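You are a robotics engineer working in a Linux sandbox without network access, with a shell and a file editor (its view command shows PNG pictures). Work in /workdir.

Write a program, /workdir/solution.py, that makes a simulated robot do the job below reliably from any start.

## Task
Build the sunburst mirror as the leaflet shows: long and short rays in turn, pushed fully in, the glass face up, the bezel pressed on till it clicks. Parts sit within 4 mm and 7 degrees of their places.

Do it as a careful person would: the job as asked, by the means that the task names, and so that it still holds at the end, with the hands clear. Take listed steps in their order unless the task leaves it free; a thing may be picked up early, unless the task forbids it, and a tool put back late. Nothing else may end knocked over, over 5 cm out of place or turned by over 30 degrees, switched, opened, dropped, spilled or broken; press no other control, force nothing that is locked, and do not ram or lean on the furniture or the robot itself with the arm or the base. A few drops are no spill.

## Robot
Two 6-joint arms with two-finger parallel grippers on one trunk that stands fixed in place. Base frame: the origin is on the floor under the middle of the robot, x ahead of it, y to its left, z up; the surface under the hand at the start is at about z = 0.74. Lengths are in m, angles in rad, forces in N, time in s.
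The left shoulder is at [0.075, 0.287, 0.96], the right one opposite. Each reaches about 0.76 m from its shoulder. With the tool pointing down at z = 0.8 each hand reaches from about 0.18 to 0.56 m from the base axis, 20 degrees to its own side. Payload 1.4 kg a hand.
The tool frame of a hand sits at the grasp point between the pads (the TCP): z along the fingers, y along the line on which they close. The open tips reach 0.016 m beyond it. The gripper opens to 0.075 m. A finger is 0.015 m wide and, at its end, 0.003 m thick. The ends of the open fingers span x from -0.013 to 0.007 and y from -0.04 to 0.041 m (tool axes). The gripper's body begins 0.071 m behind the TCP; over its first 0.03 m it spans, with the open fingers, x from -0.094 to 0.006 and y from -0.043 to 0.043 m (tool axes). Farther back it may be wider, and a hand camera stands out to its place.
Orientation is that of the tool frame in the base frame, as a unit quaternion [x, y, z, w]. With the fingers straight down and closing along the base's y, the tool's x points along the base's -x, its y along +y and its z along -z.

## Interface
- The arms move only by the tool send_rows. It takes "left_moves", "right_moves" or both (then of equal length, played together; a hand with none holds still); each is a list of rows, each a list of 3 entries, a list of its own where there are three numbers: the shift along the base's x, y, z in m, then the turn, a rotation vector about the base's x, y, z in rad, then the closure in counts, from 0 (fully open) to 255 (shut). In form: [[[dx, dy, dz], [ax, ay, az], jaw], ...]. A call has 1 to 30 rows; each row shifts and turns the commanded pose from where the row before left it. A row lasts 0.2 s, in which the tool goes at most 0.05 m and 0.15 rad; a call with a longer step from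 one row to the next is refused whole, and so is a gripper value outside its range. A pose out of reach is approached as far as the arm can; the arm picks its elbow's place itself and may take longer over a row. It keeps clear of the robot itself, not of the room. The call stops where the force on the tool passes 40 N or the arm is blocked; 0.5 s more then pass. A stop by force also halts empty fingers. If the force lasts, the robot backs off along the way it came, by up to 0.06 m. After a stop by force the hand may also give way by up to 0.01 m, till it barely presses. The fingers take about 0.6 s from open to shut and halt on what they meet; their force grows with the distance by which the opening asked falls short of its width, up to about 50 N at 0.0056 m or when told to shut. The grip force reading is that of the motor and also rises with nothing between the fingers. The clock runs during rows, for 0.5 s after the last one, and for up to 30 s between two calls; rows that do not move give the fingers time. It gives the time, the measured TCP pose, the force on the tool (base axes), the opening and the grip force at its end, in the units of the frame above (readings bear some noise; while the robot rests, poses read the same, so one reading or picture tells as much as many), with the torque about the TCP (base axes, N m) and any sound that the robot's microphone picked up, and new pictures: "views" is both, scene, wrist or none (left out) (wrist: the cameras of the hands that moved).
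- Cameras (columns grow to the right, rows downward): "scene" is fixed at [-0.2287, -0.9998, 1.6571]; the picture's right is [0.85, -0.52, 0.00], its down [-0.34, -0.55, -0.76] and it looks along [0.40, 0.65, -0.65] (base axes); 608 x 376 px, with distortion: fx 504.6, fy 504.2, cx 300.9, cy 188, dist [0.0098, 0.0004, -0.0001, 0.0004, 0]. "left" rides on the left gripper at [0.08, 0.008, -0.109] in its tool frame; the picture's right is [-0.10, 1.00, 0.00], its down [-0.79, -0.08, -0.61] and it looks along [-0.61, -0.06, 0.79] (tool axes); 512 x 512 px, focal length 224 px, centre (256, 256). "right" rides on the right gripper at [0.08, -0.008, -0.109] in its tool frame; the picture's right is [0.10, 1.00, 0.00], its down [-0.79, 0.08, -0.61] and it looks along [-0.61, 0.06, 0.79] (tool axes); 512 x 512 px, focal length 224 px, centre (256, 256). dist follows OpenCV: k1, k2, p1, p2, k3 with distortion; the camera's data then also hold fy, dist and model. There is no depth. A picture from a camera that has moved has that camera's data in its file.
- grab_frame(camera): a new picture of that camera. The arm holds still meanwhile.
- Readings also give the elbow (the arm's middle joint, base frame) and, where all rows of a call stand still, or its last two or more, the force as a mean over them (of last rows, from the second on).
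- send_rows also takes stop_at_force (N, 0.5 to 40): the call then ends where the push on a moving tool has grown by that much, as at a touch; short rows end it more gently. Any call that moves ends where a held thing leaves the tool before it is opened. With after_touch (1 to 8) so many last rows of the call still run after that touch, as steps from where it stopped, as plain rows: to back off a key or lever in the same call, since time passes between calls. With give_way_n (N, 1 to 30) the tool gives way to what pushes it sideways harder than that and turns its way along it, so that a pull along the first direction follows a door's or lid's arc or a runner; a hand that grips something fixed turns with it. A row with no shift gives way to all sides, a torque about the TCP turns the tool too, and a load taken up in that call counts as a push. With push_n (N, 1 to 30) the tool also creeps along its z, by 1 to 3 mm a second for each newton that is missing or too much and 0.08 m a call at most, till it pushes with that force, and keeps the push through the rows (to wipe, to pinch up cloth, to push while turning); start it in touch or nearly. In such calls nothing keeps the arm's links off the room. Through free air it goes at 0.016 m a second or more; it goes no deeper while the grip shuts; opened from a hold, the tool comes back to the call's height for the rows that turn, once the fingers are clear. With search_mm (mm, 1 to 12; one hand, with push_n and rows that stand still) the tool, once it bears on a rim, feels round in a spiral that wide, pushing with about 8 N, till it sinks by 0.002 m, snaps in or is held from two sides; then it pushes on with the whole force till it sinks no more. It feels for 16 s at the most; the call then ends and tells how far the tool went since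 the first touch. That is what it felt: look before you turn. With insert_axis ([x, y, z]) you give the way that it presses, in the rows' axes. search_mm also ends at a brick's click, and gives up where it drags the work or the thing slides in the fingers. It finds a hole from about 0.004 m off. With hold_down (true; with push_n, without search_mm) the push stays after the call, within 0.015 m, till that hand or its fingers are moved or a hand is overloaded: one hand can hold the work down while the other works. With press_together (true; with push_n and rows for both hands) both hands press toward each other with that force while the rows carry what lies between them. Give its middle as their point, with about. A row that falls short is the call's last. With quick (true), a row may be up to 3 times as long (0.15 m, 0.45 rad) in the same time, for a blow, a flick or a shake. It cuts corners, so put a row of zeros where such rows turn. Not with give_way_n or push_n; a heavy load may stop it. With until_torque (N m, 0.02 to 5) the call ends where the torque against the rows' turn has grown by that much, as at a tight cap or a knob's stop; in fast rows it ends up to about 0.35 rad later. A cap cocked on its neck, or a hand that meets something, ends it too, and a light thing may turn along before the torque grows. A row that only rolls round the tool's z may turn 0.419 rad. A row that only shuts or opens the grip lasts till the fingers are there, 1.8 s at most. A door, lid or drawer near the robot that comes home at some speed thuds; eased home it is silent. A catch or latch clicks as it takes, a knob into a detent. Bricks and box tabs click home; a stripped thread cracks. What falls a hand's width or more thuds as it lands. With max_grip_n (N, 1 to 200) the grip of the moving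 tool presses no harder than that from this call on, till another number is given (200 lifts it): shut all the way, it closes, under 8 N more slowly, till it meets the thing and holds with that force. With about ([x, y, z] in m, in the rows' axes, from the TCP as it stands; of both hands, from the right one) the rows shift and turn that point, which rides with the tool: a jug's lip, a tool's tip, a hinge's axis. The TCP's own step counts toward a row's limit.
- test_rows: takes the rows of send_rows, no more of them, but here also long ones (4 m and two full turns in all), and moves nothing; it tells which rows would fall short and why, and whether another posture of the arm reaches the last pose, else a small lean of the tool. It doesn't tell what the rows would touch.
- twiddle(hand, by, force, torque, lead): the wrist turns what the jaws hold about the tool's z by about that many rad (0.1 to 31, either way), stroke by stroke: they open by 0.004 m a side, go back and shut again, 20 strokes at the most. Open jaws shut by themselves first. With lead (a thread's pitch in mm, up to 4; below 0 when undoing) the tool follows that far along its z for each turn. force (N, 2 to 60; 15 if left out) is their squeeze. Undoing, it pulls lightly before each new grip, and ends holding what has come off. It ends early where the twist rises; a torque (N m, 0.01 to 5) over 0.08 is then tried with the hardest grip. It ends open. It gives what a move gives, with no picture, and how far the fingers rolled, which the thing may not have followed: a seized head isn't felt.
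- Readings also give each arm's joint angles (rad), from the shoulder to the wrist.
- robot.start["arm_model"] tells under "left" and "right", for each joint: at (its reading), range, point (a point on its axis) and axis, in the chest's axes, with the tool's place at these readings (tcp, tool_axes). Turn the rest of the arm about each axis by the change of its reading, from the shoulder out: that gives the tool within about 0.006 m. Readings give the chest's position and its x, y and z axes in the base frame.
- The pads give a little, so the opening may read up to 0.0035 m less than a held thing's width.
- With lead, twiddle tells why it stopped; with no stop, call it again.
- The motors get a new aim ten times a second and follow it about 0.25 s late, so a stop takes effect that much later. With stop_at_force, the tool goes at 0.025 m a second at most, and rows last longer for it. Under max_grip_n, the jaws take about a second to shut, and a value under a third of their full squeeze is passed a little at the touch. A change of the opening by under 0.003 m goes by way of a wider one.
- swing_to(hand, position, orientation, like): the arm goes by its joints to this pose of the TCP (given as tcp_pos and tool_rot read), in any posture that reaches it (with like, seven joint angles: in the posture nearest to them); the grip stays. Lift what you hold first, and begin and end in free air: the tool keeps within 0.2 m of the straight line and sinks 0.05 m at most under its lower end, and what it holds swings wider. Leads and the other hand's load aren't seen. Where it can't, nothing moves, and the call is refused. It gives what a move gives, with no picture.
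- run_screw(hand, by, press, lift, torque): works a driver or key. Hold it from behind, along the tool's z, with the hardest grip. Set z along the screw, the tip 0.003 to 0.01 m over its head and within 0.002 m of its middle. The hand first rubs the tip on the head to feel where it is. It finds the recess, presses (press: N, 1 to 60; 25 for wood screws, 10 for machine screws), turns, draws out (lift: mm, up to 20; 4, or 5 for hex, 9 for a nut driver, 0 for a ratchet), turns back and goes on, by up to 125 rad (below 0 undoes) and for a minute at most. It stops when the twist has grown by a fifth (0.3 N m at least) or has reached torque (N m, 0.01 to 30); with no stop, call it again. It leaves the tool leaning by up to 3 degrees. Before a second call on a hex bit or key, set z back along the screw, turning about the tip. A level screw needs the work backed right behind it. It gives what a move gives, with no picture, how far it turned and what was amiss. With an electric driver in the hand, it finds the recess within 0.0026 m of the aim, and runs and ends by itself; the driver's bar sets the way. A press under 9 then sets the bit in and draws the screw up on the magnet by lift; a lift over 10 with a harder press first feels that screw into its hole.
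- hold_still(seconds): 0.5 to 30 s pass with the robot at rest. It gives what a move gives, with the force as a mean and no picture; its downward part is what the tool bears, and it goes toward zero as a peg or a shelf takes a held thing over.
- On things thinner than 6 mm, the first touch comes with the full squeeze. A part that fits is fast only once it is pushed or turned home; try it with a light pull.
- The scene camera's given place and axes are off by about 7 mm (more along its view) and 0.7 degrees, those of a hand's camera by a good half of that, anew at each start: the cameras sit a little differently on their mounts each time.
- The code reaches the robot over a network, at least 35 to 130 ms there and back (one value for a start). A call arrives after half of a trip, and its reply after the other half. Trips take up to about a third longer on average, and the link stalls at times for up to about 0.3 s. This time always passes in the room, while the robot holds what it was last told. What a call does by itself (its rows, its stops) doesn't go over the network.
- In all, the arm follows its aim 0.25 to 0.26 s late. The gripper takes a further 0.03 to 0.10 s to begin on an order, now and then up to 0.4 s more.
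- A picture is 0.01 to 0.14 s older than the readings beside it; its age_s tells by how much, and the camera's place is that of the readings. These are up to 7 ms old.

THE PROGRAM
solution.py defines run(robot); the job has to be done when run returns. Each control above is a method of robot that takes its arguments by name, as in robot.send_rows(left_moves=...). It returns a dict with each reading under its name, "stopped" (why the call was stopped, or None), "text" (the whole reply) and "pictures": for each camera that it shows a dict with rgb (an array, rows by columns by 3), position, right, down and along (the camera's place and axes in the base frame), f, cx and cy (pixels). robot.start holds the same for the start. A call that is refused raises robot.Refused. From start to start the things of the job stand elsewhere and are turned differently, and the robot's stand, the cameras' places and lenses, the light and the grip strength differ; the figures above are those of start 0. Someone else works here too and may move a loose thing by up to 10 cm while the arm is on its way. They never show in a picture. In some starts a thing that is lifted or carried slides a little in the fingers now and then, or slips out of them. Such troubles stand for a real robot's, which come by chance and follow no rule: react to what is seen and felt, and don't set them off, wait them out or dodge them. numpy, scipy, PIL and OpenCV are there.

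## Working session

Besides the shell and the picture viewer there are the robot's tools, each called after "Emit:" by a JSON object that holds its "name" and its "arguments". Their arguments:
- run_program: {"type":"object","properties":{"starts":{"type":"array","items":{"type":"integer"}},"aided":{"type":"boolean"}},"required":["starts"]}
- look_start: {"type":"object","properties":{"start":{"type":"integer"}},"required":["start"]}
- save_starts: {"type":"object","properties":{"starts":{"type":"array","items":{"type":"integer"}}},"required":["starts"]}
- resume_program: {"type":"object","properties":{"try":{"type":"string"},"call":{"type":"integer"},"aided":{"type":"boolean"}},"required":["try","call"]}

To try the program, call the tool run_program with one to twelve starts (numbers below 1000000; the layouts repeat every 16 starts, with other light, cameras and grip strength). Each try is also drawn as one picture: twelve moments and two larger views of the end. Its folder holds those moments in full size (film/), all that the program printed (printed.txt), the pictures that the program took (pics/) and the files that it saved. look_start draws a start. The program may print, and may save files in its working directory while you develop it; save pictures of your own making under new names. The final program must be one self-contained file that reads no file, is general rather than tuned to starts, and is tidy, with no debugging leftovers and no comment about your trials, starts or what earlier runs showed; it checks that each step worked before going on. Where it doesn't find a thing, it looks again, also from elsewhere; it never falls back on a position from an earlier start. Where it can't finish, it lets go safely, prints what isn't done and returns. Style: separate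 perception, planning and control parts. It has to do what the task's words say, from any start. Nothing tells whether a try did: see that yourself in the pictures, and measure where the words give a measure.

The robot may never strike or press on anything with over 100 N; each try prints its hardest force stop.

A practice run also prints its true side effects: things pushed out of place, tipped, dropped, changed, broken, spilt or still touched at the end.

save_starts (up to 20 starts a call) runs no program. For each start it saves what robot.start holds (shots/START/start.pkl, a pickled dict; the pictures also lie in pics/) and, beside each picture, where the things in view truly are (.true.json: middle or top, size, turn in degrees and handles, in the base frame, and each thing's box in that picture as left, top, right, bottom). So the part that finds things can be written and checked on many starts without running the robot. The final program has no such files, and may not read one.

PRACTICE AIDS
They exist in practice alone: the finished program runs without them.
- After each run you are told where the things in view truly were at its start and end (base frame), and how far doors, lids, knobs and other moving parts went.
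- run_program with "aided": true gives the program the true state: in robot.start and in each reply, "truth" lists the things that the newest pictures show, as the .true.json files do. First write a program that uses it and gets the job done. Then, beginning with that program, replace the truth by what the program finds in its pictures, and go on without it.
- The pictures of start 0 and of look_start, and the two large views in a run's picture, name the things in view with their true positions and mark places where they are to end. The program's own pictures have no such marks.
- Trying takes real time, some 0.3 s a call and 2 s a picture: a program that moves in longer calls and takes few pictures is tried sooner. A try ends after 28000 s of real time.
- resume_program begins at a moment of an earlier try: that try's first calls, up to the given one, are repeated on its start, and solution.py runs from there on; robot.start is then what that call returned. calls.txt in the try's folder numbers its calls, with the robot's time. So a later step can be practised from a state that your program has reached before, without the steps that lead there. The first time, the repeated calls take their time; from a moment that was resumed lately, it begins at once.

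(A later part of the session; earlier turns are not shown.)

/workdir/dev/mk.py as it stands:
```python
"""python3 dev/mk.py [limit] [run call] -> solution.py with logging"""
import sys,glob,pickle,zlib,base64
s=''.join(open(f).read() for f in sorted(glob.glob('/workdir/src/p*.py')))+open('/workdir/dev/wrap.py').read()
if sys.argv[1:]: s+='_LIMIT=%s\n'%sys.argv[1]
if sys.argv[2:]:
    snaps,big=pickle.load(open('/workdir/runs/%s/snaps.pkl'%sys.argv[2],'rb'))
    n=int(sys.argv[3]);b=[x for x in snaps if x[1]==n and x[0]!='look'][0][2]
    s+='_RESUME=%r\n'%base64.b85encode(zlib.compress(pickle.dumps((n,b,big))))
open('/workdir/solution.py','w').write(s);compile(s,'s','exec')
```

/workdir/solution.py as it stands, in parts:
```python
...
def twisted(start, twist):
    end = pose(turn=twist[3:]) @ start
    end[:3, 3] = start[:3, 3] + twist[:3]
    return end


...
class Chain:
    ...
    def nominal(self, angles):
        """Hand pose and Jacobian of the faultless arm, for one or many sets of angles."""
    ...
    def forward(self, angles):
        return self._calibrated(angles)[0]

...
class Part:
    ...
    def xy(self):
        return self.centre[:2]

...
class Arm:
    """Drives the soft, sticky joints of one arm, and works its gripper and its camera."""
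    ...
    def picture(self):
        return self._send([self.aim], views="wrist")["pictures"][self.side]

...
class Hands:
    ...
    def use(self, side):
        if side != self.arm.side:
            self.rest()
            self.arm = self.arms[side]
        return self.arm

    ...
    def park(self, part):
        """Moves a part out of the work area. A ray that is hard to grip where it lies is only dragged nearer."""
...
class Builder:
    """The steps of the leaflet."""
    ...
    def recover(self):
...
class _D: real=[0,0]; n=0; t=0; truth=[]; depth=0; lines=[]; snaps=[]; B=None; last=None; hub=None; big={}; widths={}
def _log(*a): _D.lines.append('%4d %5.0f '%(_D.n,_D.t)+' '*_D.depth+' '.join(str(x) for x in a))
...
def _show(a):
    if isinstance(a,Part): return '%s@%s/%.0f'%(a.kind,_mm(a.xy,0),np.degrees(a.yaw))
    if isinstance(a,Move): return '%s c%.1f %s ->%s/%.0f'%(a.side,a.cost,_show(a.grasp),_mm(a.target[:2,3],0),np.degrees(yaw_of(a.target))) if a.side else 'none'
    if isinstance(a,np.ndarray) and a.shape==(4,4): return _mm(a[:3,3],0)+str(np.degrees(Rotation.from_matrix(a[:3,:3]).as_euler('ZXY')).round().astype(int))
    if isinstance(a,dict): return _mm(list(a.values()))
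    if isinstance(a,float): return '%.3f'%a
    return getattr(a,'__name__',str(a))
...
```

Emit:
{"name": "run_program", "arguments": {"starts": [121,89], "aided": true}}

```text
start 121: the program ran to its end; ended at 269 s after 128 calls; force stops 0; side effects: none; picture: runs/043_start121/film.png
truly, at the start (base frame, m): mirror hub middle [0.397, -0.019, 0.752], turned 14.0 degrees; long gold ray middle [0.276, 0.002, 0.746], turned 98.0 degrees; short teal ray middle [0.376, -0.425, 0.746], turned -76.0 degrees; long gold ray middle [0.193, -0.026, 0.746], turned -76.0 degrees; short teal ray middle [0.24, -0.15, 0.746], turned 143.0 degrees; long gold ray middle [0.199, 0.335, 0.746], turned 27.0 degrees; short teal ray middle [0.28, -0.28, 0.746], turned -79.0 degrees; long gold ray middle [0.432, 0.451, 0.746], turned 33.0 degrees; short teal ray middle [0.397, -0.191, 0.746], turned -27.0 degrees; long gold ray middle [0.26, 0.145, 0.746], turned -5.0 degrees; short teal ray middle [0.546, -0.328, 0.746], turned 144.0 degrees; long gold ray middle [0.422, 0.204, 0.746], turned 124.0 degrees; short teal ray middle [0.333, -0.244, 0.746], turned -82.0 degrees; round mirror middle [0.333, 0.261, 0.747], turned -172.0 degrees; gold bezel middle [0.281, -0.436, 0.752], turned -118.0 degrees; leaflet middle [0.559, -0.005, 0.887], turned -92.0 degrees
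truly, at the end (base frame, m): mirror hub middle [0.421, -0.02, 0.752], turned 13.0 degrees; long gold ray middle [0.277, 0.003, 0.746], turned 99.0 degrees; short teal ray middle [0.376, -0.425, 0.746], turned -76.0 degrees; long gold ray middle [0.156, 0.004, 0.746], turned -92.0 degrees; short teal ray middle [0.24, -0.15, 0.746], turned 143.0 degrees; long gold ray middle [0.292, 0.313, 0.746], turned 18.0 degrees; short teal ray middle [0.28, -0.28, 0.746], turned -79.0 degrees; long gold ray middle [0.432, 0.451, 0.746], turned 33.0 degrees; short teal ray middle [0.397, -0.191, 0.746], turned -27.0 degrees; long gold ray middle [0.26, 0.145, 0.746], turned -5.0 degrees; short teal ray middle [0.546, -0.328, 0.746], turned 144.0 degrees; long gold ray middle [0.422, 0.204, 0.746], turned 124.0 degrees; short teal ray middle [0.333, -0.244, 0.746], turned -82.0 degrees; round mirror middle [0.333, 0.261, 0.747], turned -172.0 degrees; gold bezel middle [0.281, -0.436, 0.752], turned -118.0 degrees; stopper pack middle [0.235, 0.51, 0.75], turned -95.0 degrees
Stopped: no arm can grip the long ray.
Not done: fitting 12 of the rays; checking that the rays are fully in; laying the mirror in; pressing the bezel on.
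real [165.  45.] calls 128 failures 8

start 89: the program ran to its end; ended at 260 s after 123 calls; force stops 0; side effects: none; picture: runs/043_start89/film.png
truly, at the start (base frame, m): mirror hub middle [0.397, -0.019, 0.752], turned 14.0 degrees; long gold ray middle [0.276, 0.002, 0.746], turned 98.0 degrees; short teal ray middle [0.376, -0.425, 0.746], turned -76.0 degrees; long gold ray middle [0.193, -0.026, 0.746], turned -76.0 degrees; short teal ray middle [0.24, -0.15, 0.746], turned 143.0 degrees; long gold ray middle [0.199, 0.335, 0.746], turned 27.0 degrees; short teal ray middle [0.28, -0.28, 0.746], turned -79.0 degrees; long gold ray middle [0.432, 0.451, 0.746], turned 33.0 degrees; short teal ray middle [0.397, -0.191, 0.746], turned -27.0 degrees; long gold ray middle [0.26, 0.145, 0.746], turned -5.0 degrees; short teal ray middle [0.546, -0.328, 0.746], turned 144.0 degrees; long gold ray middle [0.422, 0.204, 0.746], turned 124.0 degrees; short teal ray middle [0.333, -0.244, 0.746], turned -82.0 degrees; round mirror middle [0.333, 0.261, 0.747], turned -172.0 degrees; gold bezel middle [0.281, -0.436, 0.752], turned -118.0 degrees; leaflet middle [0.559, -0.005, 0.887], turned -92.0 degrees
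truly, at the end (base frame, m): mirror hub middle [0.412, -0.018, 0.752], turned 14.0 degrees; long gold ray middle [0.276, 0.002, 0.746], turned 98.0 degrees; short teal ray middle [0.376, -0.425, 0.746], turned -76.0 degrees; short teal ray middle [0.24, -0.15, 0.746], turned 143.0 degrees; long gold ray middle [0.243, 0.315, 0.746], turned 17.0 degrees; short teal ray middle [0.28, -0.28, 0.746], turned -79.0 degrees; long gold ray middle [0.432, 0.451, 0.746], turned 33.0 degrees; short teal ray middle [0.397, -0.191, 0.746], turned -27.0 degrees; long gold ray middle [0.26, 0.145, 0.746], turned -5.0 degrees; short teal ray middle [0.546, -0.328, 0.746], turned 144.0 degrees; long gold ray middle [0.422, 0.204, 0.746], turned 124.0 degrees; short teal ray middle [0.333, -0.244, 0.746], turned -82.0 degrees; round mirror middle [0.333, 0.261, 0.747], turned -172.0 degrees; gold bezel middle [0.281, -0.436, 0.752], turned -118.0 degrees; stopper pack middle [0.235, 0.51, 0.75], turned -95.0 degrees; oak table top middle [0.3, -0.65, 0.796], turned -90.0 degrees
Stopped: no arm can grip the long ray.
Not done: fitting 12 of the rays; checking that the rays are fully in; laying the mirror in; pressing the bezel on.
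real [154.  47.] calls 123 failures 10
```

```bash
cd /workdir; for s in 121 89; do echo == $s; grep "drag\|SHOV\|FAIL\|take\|STOP\|around" runs/043_start$s/log.txt | cut -c1-130; grep -c swing runs/043_start$s/calls.txt; done
```

```text
== 121
  30    72  drag long@[187 -21]/-75 right c0.0 [26 -5 9][75  0 29] ->[150 6]/-75
  39    92   FAILURE the long ray is not where it was w=74.8
  39    92  SHOVED None
  41    95   drag long@[188 340]/27 left c2.0 [50 0 9][-5  0 32] ->[218 304]/27
  51   116   take long@[231 323]/19 left c1.5 [38 0 -3][ 0  0 24] ->[253 311]/19
  62   135  drag long@[232 6]/-74 left c0.0 [26 -5 9][74  0 29] ->[161 34]/-74
  71   153  SHOVED ([0.178, -0.003, 0.746], -73.0)
  73   156   drag long@[169 1]/-72 right c4.7 [55 -5 9][95  0 32] ->[220 28]/-72
  82   178    FAILURE the long ray is not where it was w=75.0
  84   181   drag long@[163 -4]/-81 right c6.2 [52 -4 9][58  0 32] ->[219 25]/-81
  92   198    FAILURE the long ray is not where it was w=75.0
  94   201   drag long@[162 2]/-91 right c6.1 [7 -5 9][79  0 32] ->[223 31]/-91
 102   217    FAILURE the long ray is not where it was w=75.0
 104   220   drag long@[156 6]/-91 right c9.2 [9 -5 9][102   0  32] ->[216 34]/-91
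 113   238    FAILURE the long ray is not where it was w=74.8
 115   240   drag long@[154 3]/-89 right c11.8 [8 -5 9][89  0 32] ->[214 32]/-89
 123   256    FAILURE the long ray is not where it was w=75.0
 125   260   take long@[148 5]/-91 none
 125   260    FAILURE no arm can grip the long ray w=75.0
 127   263   take long@[146 4]/-91 none
 127   263    FAILURE no arm can grip the long ray w=75.0
0
== 89
  30    75  drag long@[188 -22]/-75 right c0.0 [26 -5 9][75  0 29] ->[149 5]/-75
  40    96   FAILURE the long ray is not where it was w=75.1
  40    96  SHOVED ([0.163, -0.024, 0.746], -77.0)
  42    99   drag long@[154 -22]/-75 right c8.1 [53 -5 9][64  0 32] ->[207 6]/-75
  51   116    FAILURE the long ray is not where it was w=74.2
  53   119   drag long@[171 -19]/-76 right c4.5 [56 -5 9][99  0 32] ->[224 8]/-76
  61   135   drag long@[189 341]/27 left c2.0 [50 0 9][-4  0 32] ->[219 305]/27
  70   155  drag long@[221 -19]/-66 right c0.0 [25 -5 9][66  0 29] ->[146 8]/-66
  80   176   FAILURE the long ray is not where it was w=75.1
  80   176  SHOVED ([0.166, -0.021, 0.746], -66.0)
  82   178   look_around
  92   197   drag long@[162 -20]/-65 right c5.0 [55 -5 9][88  0 32] ->[210 6]/-65
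 101   217    FAILURE the long ray is not where it was w=74.2
 103   220   drag long@[151 -22]/-70 right c9.3 [53 -5 9][70  0 32] ->[202 5]/-70
 112   237    FAILURE the long ray is not where it was w=74.8
 114   240   take long@[145 -19]/-71 none
 114   240    FAILURE no arm can grip the long ray w=74.8
 116   244   take long@[143 -20]/-71 none
 116   244    FAILURE no arm can grip the long ray w=74.8
 118   248   take long@[143 -20]/-71 none
 118   248    FAILURE no arm can grip the long ray w=74.8
 120   251   take long@[145 -20]/-71 none
 120   251    FAILURE no arm can grip the long ray w=74.8
 122   255   take long@[144 -20]/-71 none
 122   255    FAILURE no arm can grip the long ray w=74.8
0
```

```bash
cd /workdir; W=150 dev/l 043 121:71:104 89:92:103 | head -44; cd dev; python3 rl.py 043_start121 3 1 0,0,512,330 76 82 84 86 92 96 2>&1 | tail -1
```

```text
== 121
71 look l z50.8 off(-1.3 0.2 0.0) w75.0 n4
71 SHOVED ([0.178, -0.003, 0.746], -73.0)
71 let_go
73 look l z104.5 off(-0.1 0.3 0.0) w75.0 n4
73 park long@[169 1]/-72
73 drag long@[169 1]/-72 right c4.7 [55 -5 9][95 0 32] ->[220 28]/-72
73 rest
76 look r z60.5 off(-1.5 0.1 0.0) w49.8 n2
77 trim x0 [1.9 1.6 2.0] [0.2 -0.5 0.2]
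82 look r z45.6 off(-3.3 -0.1 -0.1) w75.0 n3 PARTS16
82 FAILURE the long ray is not where it was w=75.0
82 let_go
84 look r z114.2 off(-1.0 -0.1 -0.3) w75.0 n5 hubmove[24.8 -3.8]/-0.6 err[-5 3]/0.9
84 park long@[163 -4]/-81
84 drag long@[163 -4]/-81 right c6.2 [52 -4 9][58 0 32] ->[219 25]/-81
86 look r z63.0 off(-0.4 0.1 -0.1) w50.0 n2
87 trim x0 [0.2 1.0 -0.9] [0.3 0.2 0.3]
92 look r z46.5 off(-3.5 -0.1 -0.2) w75.0 n4
92 FAILURE the long ray is not where it was w=75.0
92 let_go
94 look r z106.5 off(-1.7 -0.5 -0.3) w75.0 n5 hubmove[0.4 -0.2]/-0.9 err[-5 3]/0.1
94 park long@[162 2]/-91
94 drag long@[162 2]/-91 right c6.1 [7 -5 9][79 0 32] ->[223 31]/-91
96 look r z58.2 off(-2.1 0.0 0.0) w50.0 n2
97 trim x0 [-0.4 1.5 1.6] [0.3 -0.2 0.4]
102 look r z46.7 off(-2.7 -0.3 -0.3) w75.0 n4 PARTS16
102 FAILURE the long ray is not where it was w=75.0
102 let_go
104 look r z104.1 off(-1.4 -0.1 -0.3) w75.0 n5 hubmove[-0.5 1.3]/0.6 err[-5 4]/0.6
104 park long@[156 6]/-91
104 drag long@[156 6]/-91 right c9.2 [9 -5 9][102 0 32] ->[216 34]/-91
== 89
92 look r z139.3 off(-1.5 -0.1 -0.1) w75.1 n3 hubmove[-0.0 -1.5]/0.0 err[-2 3]/0.3
92 park long@[162 -20]/-65
92 drag long@[162 -20]/-65 right c5.0 [55 -5 9][88 0 32] ->[210 6]/-65
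94 look r z61.3 off(-1.0 0.2 0.0) w50.0 n2
96 trim x1 [-2.1 -1.3 -1.6] [0.1 0.6 -0.2]
101 look r z48.2 off(-2.8 -0.1 -0.2) w74.2 n3 PARTS16
101 FAILURE the long ray is not where it was w=74.2
101 let_go
103 look r z111.8 off(-0.8 0.0 -0.1) w74.2 n4 hubmove[11.4 2.0]/0.6 err[-5 4]/0.9
103 park long@[151 -22]/-70
103 drag long@[151 -22]/-70 right c9.3 [53 -5 9][70 0 32] ->[202 5]/-70
```

```bash
cd /workdir; python3 dev/mk.py 100 043_start121 71; cat > dev/dragtest.py <<'E'
def _dt():
    def fit2(self):
        hands=self.hands; self.recover()
        follow=Arm.follow
        def f2(arm,path,force=(0,0,0),free=False):
            for piece in ([path[:3],path[3:5],path[5:]] if force[2] else [path]):
                follow(arm,piece,force,free); txt=[k for k in arm.reply if not k.startswith(('left_','right_'))]; arm.picture()
                t=min([t for t in _D.truth if t['name']=='long gold ray' and abs(t['centre'][1])<.1],key=lambda t:t['centre'][0])
                _log('STEP goal',_show(twisted(arm.chain.forward(piece[-1]),arm.offset)),'hand',_show(arm.hand),'nom',_show(arm.chain.nominal(arm.angles)[0]),'ray',t['centre'],t['yaw'],t['tilt'],arm.reply[arm.side+'_contact_force'])
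        hands.use('right'); Arm.follow=f2
        hands.park(min(self.scene.loose,key=lambda p:p.xy[0])); raise RuntimeError('call limit')
    Builder.fit_rays=fit2
_dt()
E
cat dev/dragtest.py >> solution.py
```

```text
(no output)
```

Emit:
{"name": "resume_program", "arguments": {"try": "043_start121", "call": 71, "aided": true}}

```text
start 121: the program ran to its end; ended at 190 s after 22 calls; force stops 0; side effects: none; picture: runs/044_start121/film.png
truly, at the start (base frame, m): mirror hub middle [0.397, -0.019, 0.752], turned 14.0 degrees; long gold ray middle [0.276, 0.002, 0.746], turned 98.0 degrees; short teal ray middle [0.376, -0.425, 0.746], turned -76.0 degrees; long gold ray middle [0.193, -0.026, 0.746], turned -76.0 degrees; short teal ray middle [0.24, -0.15, 0.746], turned 143.0 degrees; long gold ray middle [0.199, 0.335, 0.746], turned 27.0 degrees; short teal ray middle [0.28, -0.28, 0.746], turned -79.0 degrees; long gold ray middle [0.432, 0.451, 0.746], turned 33.0 degrees; short teal ray middle [0.397, -0.191, 0.746], turned -27.0 degrees; long gold ray middle [0.26, 0.145, 0.746], turned -5.0 degrees; short teal ray middle [0.546, -0.328, 0.746], turned 144.0 degrees; long gold ray middle [0.422, 0.204, 0.746], turned 124.0 degrees; short teal ray middle [0.333, -0.244, 0.746], turned -82.0 degrees; round mirror middle [0.333, 0.261, 0.747], turned -172.0 degrees; gold bezel middle [0.281, -0.436, 0.752], turned -118.0 degrees; leaflet middle [0.559, -0.005, 0.887], turned -92.0 degrees
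truly, at the end (base frame, m): mirror hub middle [0.421, -0.02, 0.752], turned 12.0 degrees; long gold ray middle [0.279, 0.002, 0.746], turned 99.0 degrees; short teal ray middle [0.376, -0.425, 0.746], turned -76.0 degrees; long gold ray middle [0.175, -0.004, 0.746], turned -77.0 degrees; short teal ray middle [0.24, -0.15, 0.746], turned 143.0 degrees; short teal ray middle [0.28, -0.28, 0.746], turned -79.0 degrees; long gold ray middle [0.432, 0.451, 0.746], turned 33.0 degrees; short teal ray middle [0.397, -0.191, 0.746], turned -27.0 degrees; long gold ray middle [0.26, 0.145, 0.746], turned -5.0 degrees; short teal ray middle [0.546, -0.328, 0.746], turned 144.0 degrees; long gold ray middle [0.422, 0.204, 0.746], turned 124.0 degrees; short teal ray middle [0.333, -0.244, 0.746], turned -82.0 degrees; round mirror middle [0.333, 0.261, 0.747], turned -172.0 degrees; gold bezel middle [0.281, -0.436, 0.752], turned -118.0 degrees; stopper pack middle [0.235, 0.51, 0.75], turned -95.0 degrees; oak table top middle [0.3, -0.65, 0.796], turned -90.0 degrees
Stopped: the long ray is not where it was.
Not done: fitting 12 of the rays; checking that the rays are fully in; laying the mirror in; pressing the bezel on.
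real [15. 14.] calls 93 failures 1
```

```bash
cd /workdir; cut -c1-200 runs/044*/log.txt | head -24
```

```text
  71     0 fit_rays
  71     0  recover
  71     0   let_go
  73   156   look l z104.3 off(-0.1 0.3 0.0) w75.0 n4
  73   156  rest
  74   160  park long@[169 1]/-72
  74   160   drag long@[169 1]/-72 right c4.7 [55 -5 9][95  0 32] ->[220 28]/-72
  74   160    reach long@[169 1]/-72 [55 -5 9][95  0 32]
  76   166     STEP goal [199 -15 802][23  0 31] hand [193 -13 801][23  0 31] nom [204 -22 807][23 -2 33] ray [0.178, -0.003, 0.746] -73.0 0 [-3.1, -4.6, 1.4]
  77   166     look r z59.4 off(-1.8 -0.0 0.0) w49.8 n2
  79   169     STEP goal [186 -22 775][23  0 32] hand [183 -24 775][23  0 32] nom [194 -33 783][23 -2 34] ray [0.178, -0.003, 0.746] -73.0 0 [-0.3, 0.9, 2.3]
  79   169     trim x0 [2.4 0.6 2.3] [0.2 -0.3 -0.0]
  81   172     STEP goal [174 -27 755][23  0 32] hand [172 -29 761][22  0 33] nom [183 -38 769][22 -2 35] ray [0.173, -0.005, 0.746] -74.0 0 [2.8, 1.2, 5.3]
  83   175    STEP goal [180 -29 759][22  0 33] hand [181 -28 758][22  0 33] nom [192 -37 767][22 -2 35] ray [0.178, -0.005, 0.751] -76.0 33 [-3.2, -2.3, 4.0]
  85   177    STEP goal [195 -29 759][22  0 33] hand [199 -29 750][22  0 32] nom [210 -38 759][22 -2 34] ray [0.175, -0.004, 0.746] -77.0 0 [-4.0, -3.1, 2.8]
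  87   180    STEP goal [232 -29 759][22  0 33] hand [236 -26 749][22  0 31] nom [246 -34 758][22 -1 33] ray [0.175, -0.004, 0.746] -77.0 0 [-5.1, -2.9, 3.6]
  89   183    STEP goal [256 -19 788][21  2 27] hand [257 -18 788][21  2 27] nom [266 -28 795][21  0 29] ray [0.175, -0.004, 0.746] -77.0 0 [0.5, -0.1, -1.6]
  91   185    look r z46.7 off(-3.0 -0.1 -0.1) w75.0 n3 PARTS16
  91   185    FAILURE the long ray is not where it was w=75.0
  91   185 let_go
  91   185 rest
  93   190  STEP goal [270 -360 910][0 0 0] hand [269 -362 913][0 0 0] nom [265 -359 912][-1  0  4] ray [0.175, -0.004, 0.746] -77.0 0 [-0.4, 0.3, -2.2]
```

```bash
cd /workdir; ls; ls dev; wc -l src/*; cat src/p0_base.py
```

```text
dev
pics
runs
shots
solution.py
src
start0
a1.py
a2.py
a3.py
a4.py
a5.py
a6.py
a7.py
aw.py
bs.py
ca0.py
ca1.py
ca2.py
ca3.py
cal0.py
cal1.py
cal2.py
de0.py
de0_old.py
dets.pkl
dragtest.py
dz.py
dz2.py
e1.py
e2.py
e3.py
e4.py
e5.py
ed.py
explib.py
f
fa.py
fi0.py
fi1.py
fs0.py
gr0.py
gr1.py
gr2.py
hb.py
hb_a1.pkl
hb_a2.pkl
hb_b1.pkl
hb_b2.pkl
hc.py
hd.py
inject.py
kin.py
kv.py
l
layouts.png
layouts.py
lib.py
lib_old.py
m.jpg
m.png
m2.jpg
mc.py
mc0.txt
mc1.txt
mi0.py
mk.py
mont.py
nf.py
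pl0.py
pl1.py
q1.py
q2.py
q3.py
q4.py
q5.py
q6.py
q7.py
q8.py
rl.py
rs.py
scenes.jpg
sh0.py
sh1.py
shape_obs.pkl
shots.pkl
shove.py
sl
src_035
src_036
src_039
st.py
st0.py
st1.py
t1.py
t2.py
t3.py
t4.py
t5.py
t6.py
t7.py
t_common.py
t_fine.py
t_ins.py
t_lag.py
t_mb.py
t_play.py
t_survey.py
tp.py
tp2.py
truecams.pkl
v
vis0.py
wrap.py
x_ins.py
z0.py
z1.py
z2.py
z3.py
   179 src/p0_base.py
   744 src/p1_perception.py
   363 src/p2_planning.py
   154 src/p3_control.py
   547 src/p4_job.py
  1987 total
"""Builds the sunburst mirror: six long rays, six short rays, the glass, the bezel."""
from contextlib import suppress
from copy import copy
from dataclasses import dataclass
from itertools import product

import cv2
import numpy as np
from scipy import ndimage
from scipy.optimize import least_squares
from scipy.spatial.transform import Rotation

# ======================================================================================
# Geometry of the parts and of the robot
# ======================================================================================
# Poses are 4 x 4 matrices in the base frame. The frame of a hand lies between the ends of
# its fingers: x points away from the hand's camera and z points up the fingers.
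# The frame of a ray lies at the middle of its shoulder, with x towards its point.
# The frame of a round part lies at the middle of its underside.

TABLE_Z = 0.74
SIDES = {"left": 1, "right": -1}
NAMES = {"hub": "hub", "long": "long ray", "short": "short ray", "mirror": "mirror", "bezel": "bezel"}

HUB_RADIUS, HUB_TOP = 0.064, 0.022
SOCKETS, SOCKET_Z, SOCKET_WIDTH = 12, 0.011, 0.011
SOCKET_STEP = 2 * np.pi / SOCKETS
BLADE = {"long": 0.0783, "short": 0.0501}
TENON, RAY_WIDTH, RAY_THICKNESS = 0.021, 0.0164, 0.012
MIRROR_RADIUS, MIRROR_TOP = 0.029, 0.014
BEZEL_RADIUS, BEZEL_BORE, BEZEL_TOP = 0.047, 0.024, 0.025

# Sections through a finger: z, least x, greatest x, thickness.
FINGER = np.array([(0.0, -0.0053, 0.0068, 0.0027), (0.0285, -0.007, 0.0272, 0.0065), (0.08, -0.0095, 0.064, 0.0245)])
FULL_OPENING = 0.075
ROW_SECONDS = 0.2


class Failure(Exception):
    """A step did not work."""


def pose(position=(0, 0, 0), turn=(0, 0, 0)):
    """The pose with this position and rotation vector."""
    matrix = np.eye(4)
    matrix[:3, :3] = cv2.Rodrigues(np.asarray(turn, float))[0]
    matrix[:3, 3] = position
    return matrix


def level_pose(xy, height, yaw):
    """The upright pose at a height above the table."""
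    return pose((xy[0], xy[1], TABLE_Z + height), (0, 0, yaw))


def inverse(matrix):
    return np.linalg.inv(matrix)


def transform(matrix, points):
    shift = matrix[:3, 3] if matrix.ndim == 2 else matrix[..., None, :3, 3]
    return np.asarray(points) @ np.swapaxes(matrix[..., :3, :3], -1, -2) + shift


def raised(matrix, height):
    return pose((0, 0, height)) @ matrix


def twist_between(start, end):
    """Shift and rotation vector, in base axes, that lead from one pose to another."""
    turn = Rotation.from_matrix(end[..., :3, :3] @ np.swapaxes(start[..., :3, :3], -1, -2))
    return np.concatenate([end[..., :3, 3] - start[..., :3, 3], turn.as_rotvec()], axis=-1)


def twisted(start, twist):
    end = pose(turn=twist[3:]) @ start
    end[:3, 3] = start[:3, 3] + twist[:3]
    return end


def yaw_of(matrix):
    return np.arctan2(matrix[1, 0] - matrix[0, 1], matrix[0, 0] + matrix[1, 1])


def heading(angle):
    return np.array([np.cos(angle), np.sin(angle)])


def wrap(angle, period=2 * np.pi):
    return (angle + period / 2) % period - period / 2


def length(vector):
    return np.linalg.norm(vector, axis=-1)


HAND_IN_TOOL = pose((0.001, 0, 0.016), (0, np.pi, 0))
WRIST_IN_HAND = np.array([0.045, 0.0, 0.0])


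class Chain:
    """The kinematics of one arm, with the errors that calibration finds in its joints."""

    JOINTS = [0, 1, 3, 4, 5, 6]
    MARGINS = np.array([0.1, 0.1, 0.62, 0.09, 0.1, 0.08])
    WORTH = np.array([1, 1, 0.4, 1, 1, 1])  # of the room to a limit: a nearly straight elbow adds little reach
    # An offset for each joint, the sag of three of them, and a shift of the whole arm.
    ERROR_SPREAD = np.array([0.012, 0.02, 0.02, 0.04, 0.03, 0.04, 0.015, 0.015, 0.015, 0.012, 0.004, 0.005])

    def __init__(self, start, side):
        model = start["arm_model"][side]
        chest, chest_axes = np.array(start["chest position"]), np.array(start["chest axes"])
        self.sign = SIDES[side]
        self.zero = np.array(model["at"])[self.JOINTS]
        self.low, self.high = np.array(model["range"])[self.JOINTS].T
        self.limits = self.low + self.MARGINS, self.high - np.minimum(self.MARGINS, 0.1)
        self.points = np.array(model["point"])[self.JOINTS] @ chest_axes + chest
        axes = np.array(model["axis"])[self.JOINTS] @ chest_axes
        self.axes = axes / length(axes)[:, None]
        self.skews = np.cross(np.eye(3), self.axes[:, None])
        tool_turn = Rotation.from_matrix((np.array(model["tool_axes"]) @ chest_axes).T)
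        self.hand = pose(model["tcp"] @ chest_axes + chest, tool_turn.as_rotvec()) @ HAND_IN_TOOL
        self.shoulder = self.points[0, :2]
        self.errors = np.zeros(len(self.ERROR_SPREAD))

    def nominal(self, angles):
        """Hand pose and Jacobian of the faultless arm, for one or many sets of angles."""
        change = (angles - self.zero)[..., None, None]
        turns = np.eye(3) + np.sin(change) * self.skews + (1 - np.cos(change)) * (self.skews @ self.skews)
        steps = np.zeros(angles.shape + (4, 4))
        steps[..., :3, :3], steps[..., 3, 3] = turns, 1
        steps[..., :3, 3] = self.points - (turns @ self.points[..., None])[..., 0]
        for joint in range(1, 6):
            steps[..., joint, :, :] = steps[..., joint - 1, :, :] @ steps[..., joint, :, :]
        hand = steps[..., 5, :, :] @ self.hand
        axes = (steps[..., :3, :3] @ self.axes[..., None])[..., 0]
        points = (steps[..., :3, :3] @ self.points[..., None])[..., 0] + steps[..., :3, 3]
        columns = np.concatenate([np.cross(axes, hand[..., None, :3, 3] - points), axes], axis=-1)
        return hand, np.swapaxes(columns, -1, -2)

    def _calibrated(self, angles):
        links = angles + self.errors[:6]
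        links[..., 1:4] += self.errors[6:9] * np.sin(np.cumsum(angles[..., 1:4], axis=-1))
        hand, jacobian = self.nominal(links)
        hand[..., :3, 3] += self.errors[9:]
        return hand, jacobian

    def forward(self, angles):
        return self._calibrated(angles)[0]

    def jacobian(self, angles):
        return self._calibrated(angles)[1]

    def solve(self, hands):
        """Motor angles for one or many hand poses, and the room (rad) left to the limits."""
        wrist = hands[..., :2, 3] + hands[..., :2, :3] @ (WRIST_IN_HAND + (0, 0, 0.18)) - self.shoulder
        azimuth = np.arctan2(wrist[..., 1], wrist[..., 0])
        yaw = np.arctan2(-hands[..., 0, 1], hands[..., 1, 1])
        angles = np.zeros(azimuth.shape + (6,)) + (0, 0.7, 1.6, 0.85, np.pi / 2, 0)
        angles[..., 0], angles[..., 5] = -self.sign * azimuth, self.sign * wrap(yaw - azimuth)
        for _ in range(16):
            reached, jacobian = self._calibrated(angles)
            miss = twist_between(reached, hands)
            if np.abs(miss).max() < 1e-5:
                break
            across = np.swapaxes(jacobian, -1, -2)
            step = np.linalg.solve(across @ jacobian + 1e-5 * np.eye(6), across @ miss[..., None])[..., 0]
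            angles = angles + step / np.maximum(1, np.abs(step).max(axis=-1, keepdims=True) / 0.4)
        room = np.minimum(angles - self.limits[0], self.limits[1] - angles)
        return angles, np.where(np.abs(miss).max(axis=-1) < 1e-3, (room * self.WORTH).min(axis=-1), -1.0)

    def nearest(self, hand):
        """This pose or, if it is out of reach, the nearest at about its height that is not."""
        angles, room = self.solve(hand)
        if room >= 0:
            return hand
        fit = least_squares(lambda angles: twist_between(self.forward(angles), hand) / (0.01, 0.01, 0.002, 0.1, 0.1, 0.1),
                            np.clip(angles, *self.limits), bounds=self.limits)
        return self.forward(fit.x)
```

```bash
cd /workdir; cat src/p2_planning.py
```

```text
# ======================================================================================
# Planning
# ======================================================================================

HOVER = 0.055  # height of the fingertips between two places
PLATE_SIZE, PLATE_DROP = np.array([0.32, 0.84, 0.064]), 0.14  # of the plate that bears the arms, below the chest
FOOT_RADIUS = 0.045  # of an arm, where it stands on that plate
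FEED_ANGLE = np.radians(62)  # from here, on its own side, an arm feeds a ray by its first joint alone

OPENING = {"long": 0.03, "short": 0.03, "hub": FULL_OPENING, "mirror": FULL_OPENING, "bezel": 0.044}
GRIP_WIDTH = {"long": 0.016, "short": 0.016, "hub": 0.064, "mirror": 0.0565, "bezel": 0.021}
RAY_GRIP = pose((0.018, 0, -0.004))
SLANTS = (0, 0.35, -0.35, 0.7, -0.7)  # a loose ray that is gripped aslant swings round between the fingers

# Stances of the left hand: x, y, height, yaw and forward lean in degrees.
REST = (0.27, 0.36, 0.17, 0, 0)
SURVEY = [(0.28, 0.14, 0.18, -15, 0), (0.39, 0.10, 0.17, -25, 20), (0.38, 0.16, 0.15, -95, 5),
          (0.39, 0.38, 0.17, 10, 20), (0.37, 0.36, 0.16, 85, 5), REST]
SEARCH = [(0.31, 0.44, 0.14, 55, 0), (0.41, 0.44, 0.13, 40, 10), (0.42, 0.26, 0.12, -5, 20),
          (0.41, 0.10, 0.12, -45, 10), (0.32, 0.08, 0.14, -75, 0), (0.29, 0.26, 0.14, -60, 0), (0.3, 0.26, 0.14, 70, 0)]


def stance(sign, x, y, height, yaw, lean):
    return level_pose((x, sign * y), height, sign * np.radians(yaw)) @ pose(turn=(0, -np.radians(lean), 0))


def backed_off(hand, distance):
    return hand @ pose((0, 0, distance))


def poised(hand):
    """The pose from which a hand looks at the place that it is about to reach: above it, unless the plate is."""
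    upward = hand[2, :3] * (hand[0, 3] > PLATE_SIZE[0] / 2 + 0.06, 0, 1)
    return hand @ pose(HOVER * upward / length(upward))


def shortfall(value, wanted, scale):
    """A cost that grows as a value falls below what is wanted."""
    return (np.maximum(wanted - value, 0) / scale) ** 2


def resemblance(hands, others):
    """How much each of these hand poses is like the others."""
    scale = np.repeat((0.04, 0.35), 3)
    return sum(np.exp(-np.sum((twist_between(other, hands) / scale) ** 2, axis=-1)) for other in others)


def _grasps(kind):
    """The ways to hold a part, as hand poses in its frame, and how much each is to be avoided."""
    turns = [pose(turn=(0, 0, angle)) for angle in np.arange(24) * np.pi / 12]
    if kind in BLADE:
        upright = [(pose((shift, 0, 0)) @ RAY_GRIP @ turns[half], 20 * abs(shift) + half / 40)
                   for shift in (0, -0.009, 0.007, 0.02) for half in (0, 12) if shift < 0.3 * BLADE[kind]]
    elif kind == "bezel":
        wall = (BEZEL_RADIUS + BEZEL_BORE) / 2
        upright = [(turn @ pose((-0.004, sign * wall, 0.016)), 0) for turn in turns for sign in (1, -1)]
    else:
        upright = [(raised(turn, HUB_TOP - 0.005 if kind == "hub" else 0.005), 0) for turn in turns]
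    leans = product(np.radians([0, 12, -12, 24, -24, -35]), np.radians([0, 10, -10, 20, -20] if kind in BLADE else [0]))
    hands, costs = [], []
    for (hand, cost), (pitch, roll) in product(upright, leans):
        if np.hypot(pitch, roll) < np.radians(40):
            # Only the lower corner of a leaning fingertip meets the hub's low collar.
            ahead = -np.clip(0.015 * pitch, -0.005, 0.005) * (kind == "hub")
            hands.append(hand @ pose((ahead, 0, 0.002 * abs(pitch) + 0.004 * abs(roll)), (roll, 0, 0)) @ pose(turn=(0, pitch, 0)))
            costs.append(cost + abs(pitch) * (1 if kind in BLADE else 4) + 3 * abs(roll) + 8 * roll ** 2)
    return np.array(hands), np.array(costs)


GRASPS = {kind: _grasps(kind) for kind in SOLIDS}


def slanted(grasps, slant):
    """Grasps turned about the upright through their fingertips."""
    turned = pose(turn=(0, 0, slant)) @ grasps
    turned[..., :3, 3] = grasps[..., :3, 3]
    return turned


def slant_of(kind, grasp):
    return wrap(np.arctan2(-grasp[0, 1], grasp[1, 1]), np.pi) * (kind in BLADE)


def opening_for(kind, slant):
    return OPENING[kind] + 0.03 * abs(slant)


def hand_points(opening):
    """Points on the fingers, the gripper's body and the camera."""
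    points = [*product((-0.006, 0.044, 0.094), (-0.064, 0, 0.064), (0.08, 0.12)),
              *product((-0.1, -0.06), (-0.03, 0.03), (0.108, 0.16))]
    for z in (0, 0.008, 0.016, 0.028, 0.045, 0.062):
        near, far, thickness = (np.interp(z, FINGER[:, 0], column) for column in FINGER[:, 1:].T)
        points += product((near, (near + far) / 2, far), np.outer((1, -1), (opening / 2, opening / 2 + thickness)).flat, [z])
    return np.array(points)


WRIST_POINTS = np.array([WRIST_IN_HAND + (*0.05 * heading(angle), z) for angle in np.arange(6) for z in (0.2, 0.29)])


def distance_to(discs, points):
    """The distance from each point to the nearest of the posts that stand on these discs."""
    least = np.ones(points.shape[:-1])
    for x, y, top, radius in discs:
        aside = np.hypot(points[..., 0] - x, points[..., 1] - y) - radius
        least = np.minimum(least, aside if points.shape[-1] == 2 else np.maximum(aside, points[..., 2] - top))
    return least


def straight_path(chain, start, hand, speed, pivot, corners):
    """Joint goals, one per row, that take the hand to a pose. Seen from above, the pivot goes
    straight; seen from the side, so does the lowest of the corners. Both ride on the hand."""
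    end, room = chain.solve(hand)
    if room < -0.04:
        raise Failure(f"an arm cannot reach {hand[:3, 3].round(3).tolist()}")
    distance = max(length(hand[:3, 3] - chain.forward(start)[:3, 3]), 0.2 * np.abs(end - start)[3:].max())
    blend = np.linspace(start, end, int(distance / (speed * ROW_SECONDS)) + 2)
    hands = chain.forward(blend)
    places = np.c_[transform(hands, [pivot])[:, 0, :2], transform(hands, corners)[..., 2].min(axis=1)]
    hands[:, :3, 3] += np.linspace(places[0], places[-1], len(places)) - places
    path, room = chain.solve(hands)
    return np.where(room[:, None] > -0.08, path, blend)[1:]


def motion_of(jacobian, hand, held):
    """How a frame that rides on the hand shifts and turns with each joint."""
    lever = (hand @ held - hand)[:3, 3]
    return np.r_[jacobian[:3] + np.cross(jacobian[3:].T, lever).T, jacobian[3:]]


def trimming_step(motion, miss, scatter):
    """The small joint step that best makes up for a miss. Every joint that moves adds its
    scatter, so as few as will do are used."""
    best, least = np.zeros(6), miss @ miss
    for moving in np.array(list(product((0, 1), repeat=6)))[1:]:
        step = np.linalg.lstsq(motion * moving, miss, rcond=None)[0] * moving
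        left = np.sum((miss - motion @ step) ** 2) + np.sum((motion * moving * scatter) ** 2)
        if left < least and np.all(np.abs(step) >= moving * np.maximum(scatter, 0.002)):
            best, least = step, left
    return best


def feeling_paths(height):
    """Two stretches of places for a tenon's end, in the frame of its socket. It wags in a little
    too low and rises, the more so the harder it presses, since the wrist gives way downwards."""
    steps = np.arange(-3, 27)
    rise = np.interp(steps, (0, 1, 5, 12, 26), (0, 0.0003, 0.0005, 0.002, 0.0052))
    wag = 0.0007 * np.sin(np.maximum(steps, 0) * np.pi / 2)
    return np.split(np.c_[0.001 - 0.0007 * steps, wag, height + rise], [16])


@dataclass
class Move:
    side: str
    grasp: np.ndarray
    target: np.ndarray
    cost: float


class Planner:
    """Chooses arms, grasps, places and routes."""

    def __init__(self, scene, chains, chest):
        self.scene, self.chains = scene, chains
        self.plate = np.subtract(chest, (0, 0, PLATE_DROP))
        self.spot = None
        self.misses = []  # hand poses at which a grasp went wrong

    def choose_spot(self):
        """Finds where between the arms there is room to build the sunburst."""
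        space, places = self.scene.space, np.outer(np.arange(0.3, 0.46, 0.005), (1, 0))
        cost = (shortfall(space.clearance(places), 0.18, 0.01) + shortfall(places[:, 0] - space.front, 0.15, 0.03)
                + ((places[:, 0] - 0.36) / 0.05) ** 2)
        self.spot = places[np.argmin(cost)]

    def _obstacles(self, spared):
        return [disc for part in self.scene.parts() if part not in spared for disc in part.footprint()]

    def _trunk_clearance(self, side, points):
        """How far each set of points stays from the trunk's plate and the foot of an arm."""
        to_plate = (np.abs(points - self.plate) - PLATE_SIZE / 2).max(axis=-1)
        return np.minimum(to_plate, length(points[..., :2] - self.chains[side].shoulder) - FOOT_RADIUS).min(axis=-1)

    def hand_cost(self, side, hands, opening, spared=()):
        """How awkward these poses are for a hand that may touch the spared parts; infinite if out of reach."""
        chain, space, body = self.chains[side], self.scene.space, hand_points(opening)
        angles, room = chain.solve(hands)
        fine = room > 0
        cost = np.full(len(hands), np.inf)
        if fine.any():
            points, as_read = transform(hands[fine], body), chain.nominal(angles[fine])[0]
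            xy, height = points[..., :2], points[..., 2] - TABLE_Z
            # The readings tell better than the pictures where the fingertips are from the trunk.
            to_trunk = np.minimum(self._trunk_clearance(side, points + (as_read - hands[fine])[:, None, :3, 3]),
                                  self._trunk_clearance(side, transform(as_read, body)))
            to_overhang = np.where(np.abs(height - space.OVERHEAD) < 0.022, space.clearance(xy, True), 1).min(axis=-1)
            to_clutter = (space.clearance(xy) + 0.3 * np.maximum(height - 0.06, 0)).min(axis=-1)
            to_wall = space.before_wall(transform(hands[fine], WRIST_POINTS + (0, 0, HOVER))).min(axis=-1)
            cost[fine] = (shortfall(distance_to(self._obstacles(spared), points).min(axis=-1), 0.008, 0.003)
                          + shortfall(to_clutter, 0.025, 0.015) + shortfall(to_overhang, 0.02, 0.03)
                          + shortfall(to_trunk, 0.025, 0.007) + shortfall(to_wall, 0.03, 0.015)
                          + shortfall(room[fine], 0.12, 0.08) + 0.05 * angles[fine, 5] ** 2
                          + np.where((to_trunk > 0.008) & (to_wall > 0), 0, np.inf))
        return cost

    def crowding(self, part, poses):
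        """How much a part would press on other things at each of these poses on the table."""
        discs = part.footprint(poses)
        xy, radius = discs[..., :2], discs[0, 0, 3]
        return (shortfall(self.scene.space.clearance(xy).min(axis=1) - radius, 0.02, 0.01)
                + shortfall(distance_to(self._obstacles([part]), xy).min(axis=1) - radius, 0.002, 0.005))

    def is_taken(self, part, target):
        discs = part.footprint(target)
        return np.min(distance_to(self._obstacles([part, *self.scene.assembly()]), discs[:, :2]) - discs[:, 3]) < 0.004

    def best_pose(self, hands, opening, spared=(), sides=tuple(SIDES), bias=0):
        """The arm and the one of these hand poses that suit each other best."""
        costs = np.array([self.hand_cost(side, np.array(hands), opening, spared) + bias for side in sides])
        if not np.isfinite(costs.min()):
            raise Failure("no arm reaches the place")
        side, index = np.unravel_index(np.argmin(costs), costs.shape)
        return sides[side], hands[index]

    def move(self, part, offers):
        """The best way to take a part to one of the poses on offer: for each arm, poses and their costs."""
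        grasps, awkward = GRASPS[part.kind]
        assembly = self.scene.assembly()
        slants = SLANTS if part.kind in BLADE else [0]
        if part.kind in BLADE and part in assembly:
            # The fingers widen along the hand's x, which therefore has to point away from the hub.
            slants, awkward = [0], np.where(grasps[:, 0, 0] > 0, awkward, np.inf)
        best = Move(None, None, None, np.inf)
        for slant, (side, (targets, costs)) in product(slants, offers.items()):
            if best.cost < 3 * abs(slant):
                break
            hands = part.pose @ slanted(grasps, slant)
            taking = (awkward + resemblance(hands, self.misses)
                      + self.hand_cost(side, hands, opening_for(part.kind, slant), assembly if part.kind == "hub" else [part]))
            if slant:
                taking += 2 * abs(slant) + self.crowding(part, hands @ inverse(grasps))
            chosen = np.argsort(taking)[:min(600 // len(targets), np.isfinite(taking).sum())]
            if len(chosen):
                ends = (np.array(targets)[:, None] @ grasps[chosen]).reshape(-1, 4, 4)
                putting = self.hand_cost(side, ends, OPENING[part.kind], [part, *assembly]).reshape(len(targets), -1)
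                total = taking[chosen] + putting + np.array(costs)[:, None]
                target, grasp = np.unravel_index(np.argmin(total), total.shape)
                if total.min() < best.cost:
                    best = Move(side, slanted(grasps[chosen[grasp]], slant), targets[target], total.min())
        return best

    def parking_move(self, part):
        return self.move(part, dict.fromkeys(SIDES, self.parking(part)))

    def feeding_move(self, ray, favoured):
        """The best way to take a ray to the lane of one of the arms."""
        return self.move(ray, {side: ([lane(level_pose(self.spot, 0, sign * FEED_ANGLE) @ socket_in_hub(0))],
                                      [0.5 * (side != favoured)]) for side, sign in SIDES.items()})

    def dragging_move(self, ray):
        """The best way to set a corner of the shut fingertips on a ray and draw it to where it is easier
        to grip. The cost includes that of parking it from there."""
        start, top = ray.pose, ray.solids[0][:, 2].max()
        hands = np.array([pose(transform(start, (share * BLADE[ray.kind], 0, top)), (0, 0, yaw))
                          @ pose(turn=(0, pitch, 0)) @ pose((-0.006 * np.sign(pitch), 0, 0)) for share, yaw, pitch
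                          in product((0.1, 0.4, 0.7), np.linspace(-1.2, 1.2, 13), (-0.75, -0.55, -0.3, 0.3, 0.55))])
        costs = {side: self.hand_cost(side, hands, 0, [ray]) + resemblance(hands, self.misses) for side in SIDES}
        side = min(costs, key=lambda side: costs[side].min())
        targets = np.array([pose((*0.06 * heading(angle), 0)) @ start for angle in np.arange(16) * np.pi / 8])
        ray.pose = target = targets[np.argmin(self.crowding(ray, targets) + self.crowding(ray, (start + targets) / 2)
                                              + 40 * length((targets[:, :2, 3] - self.spot) * (1, 0.3)))]
        later, ray.pose = min(self.parking_move(ray).cost, 1000), start
        return Move(side, inverse(start) @ hands[costs[side].argmin()], target, costs[side].min() + later + 1)

    def next_ray(self, rays, side):
        """The ray that lies handiest for an arm."""
        return min(rays, key=lambda ray: length(ray.xy - self.spot - (0, 0.2 * SIDES[side]))
                   + 0.2 * sum(length(miss[:2, 3] - ray.xy) < 0.04 for miss in self.misses))

    def _work_area(self):
        """Discs that cover the sunburst, the lanes for feeding it and the hub's way there."""
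        sweep = HUB_RADIUS + BLADE["long"] + 0.008
        area = [(*self.spot, 0, sweep)] + [(*self.spot + 0.14 * heading(sign * FEED_ANGLE), 0, 0.045) for sign in (1, -1)]
        width = sweep if self.scene.fitted else HUB_RADIUS + 0.004
        if length(self.scene.hub.xy - self.spot) > 0.03:
            area += [(*place, 0, width) for place in np.linspace(self.scene.hub.xy, self.spot, 8)]
        return area

    def in_the_way(self):
        """The loose parts that are propped up, then those in the work area, the outermost first."""
        area = self._work_area()
        gaps = {part: np.min(distance_to(area, part.footprint()[:, :2]) - part.footprint()[:, 3]) for part in self.scene.loose}
        return sorted((part for part in gaps if gaps[part] < 0.006 or part.propped), key=lambda part: -gaps[part] - part.propped)

    def parking(self, part):
        """Free poses for a part outside the work area, with their costs."""
        space = self.scene.space
        places = np.mgrid[space.front + 0.04:0.56:0.02, -0.56:0.56:0.02].reshape(2, -1).T
        yaws = part.yaw + np.radians([0, 45, -45, 90, -90] if part.kind in BLADE else [0, 60, -60])
        poses = np.repeat([Part.lying(part.kind, np.zeros(2), yaw).pose for yaw in yaws], len(places), axis=0)
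        places = np.tile(places, (len(yaws), 1))
        poses[:, :2, 3] += places
        discs = part.footprint(poses)
        xy, radius = discs[..., :2], discs[0, 0, 3]
        reach = np.min([length(places - chain.shoulder) for chain in self.chains.values()], axis=0)
        cost = (shortfall(distance_to(self._obstacles([part]) + self._work_area(), xy).min(axis=1) - radius, 0.026, 0.007)
                + shortfall(space.clearance(xy, True).min(axis=1) - radius, 0.03, 0.015)
                + shortfall(xy[..., 0].min(axis=1) - radius - space.front, 0.04, 0.015)
                + shortfall(0.44, reach, 0.04) + shortfall(places[:, 0], 0.29, 0.04) + 4 * length(places - part.xy))
        best = np.argsort(cost)[:40]
        return poses[best], cost[best]

    def next_socket(self, kind, side):
        """The empty socket for this kind of ray that is nearest to an arm's lane, and the turn to there."""
        turns = {number: wrap(SIDES[side] * FEED_ANGLE - yaw_of(self.scene.socket(number)))
                 for number in range(SOCKETS) if ray_kind(number) == kind and number not in self.scene.fitted}
        number = min(turns, key=lambda number: abs(turns[number]))
        return number, turns[number]

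    def overlook(self, side, mount, points, earlier):
        """The hand pose, unlike the earlier ones, from which a camera above the hub sees most of these points."""
        hands = np.array([viewpoint(self.scene.hub.xy, azimuth, aside, 0.23, lean, mount) for azimuth in np.arange(-2.6, 2.7, 0.2)
                          for aside, lean in product((-0.03, 0.01, 0.05), (0, -0.12, -0.24, -0.36))])
        local = transform(inverse(hands @ mount), points)
        across, down = np.abs(local[..., 0] / local[..., 2]), local[..., 1] / local[..., 2]
        past_fingers = down < np.interp(across, (0.35, 0.6), (-0.2, 0.3))
        shown = np.sum(past_fingers & (across < 1.05) & (down > -1.05), axis=1)
        return self.best_pose(hands, FULL_OPENING, sides=[side], bias=4 * resemblance(hands, earlier) - 0.5 * shown)[1]

    def way_out(self, part):
        """The shift that takes a barely lifted part from under anything that may overhang it."""
        shifts = np.array([size * heading(angle) for size in np.linspace(0, 0.08, 5) for angle in np.arange(16) * np.pi / 8])
        discs = part.footprint()
        xy, radius = discs[:, :2] + shifts[:, None], discs[0, 3]
        tall = [disc for disc in self._obstacles([part]) if disc[2] > TABLE_Z + RAY_THICKNESS + 0.001]
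        cost = (shortfall(self.scene.space.clearance(xy, True).min(axis=1) - radius, 0.035, 0.015)
                + shortfall(xy[..., 0].min(axis=1) - radius - PLATE_SIZE[0] / 2, 0.02, 0.008)
                + shortfall(distance_to(tall, xy).min(axis=1) - radius, 0.006, 0.002) + 10 * length(shifts))
        return shifts[np.argmin(cost)]

    @property
    def hover(self):
        """The height at which a hand passes over all parts."""
        return HOVER + 0.03 * ("bezel" in self.scene.fitted)

    def route(self, start, goal):
        """Poses that lead from one place above the table to another, higher where clutter is near."""
        line = np.linspace(start[:2, 3], goal[:2, 3], 20)
        cluttered = length(line[0] - line[-1]) > 0.06 and self.scene.space.clearance(line, True)[4:-4].min() < 0.04
        level = TABLE_Z + (0.1 if cluttered else self.hover)
        return [raised(hand, level - hand[2, 3]) for hand in (start, goal) if hand[2, 3] < level - 0.015] + [goal]


def lane(socket):
    """Where a ray lies on the table, ready for this socket."""
    return socket @ pose((TENON + 0.012, 0, RAY_THICKNESS / 2 - SOCKET_Z))


def viewpoint(target, azimuth, aside, height, lean, mount):
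    """The hand pose whose camera is so far before and above a place on the table."""
    return level_pose(target - aside * heading(azimuth), height, azimuth) @ pose(turn=(0, -lean, 0)) @ pose(-mount[:3, 3])
```

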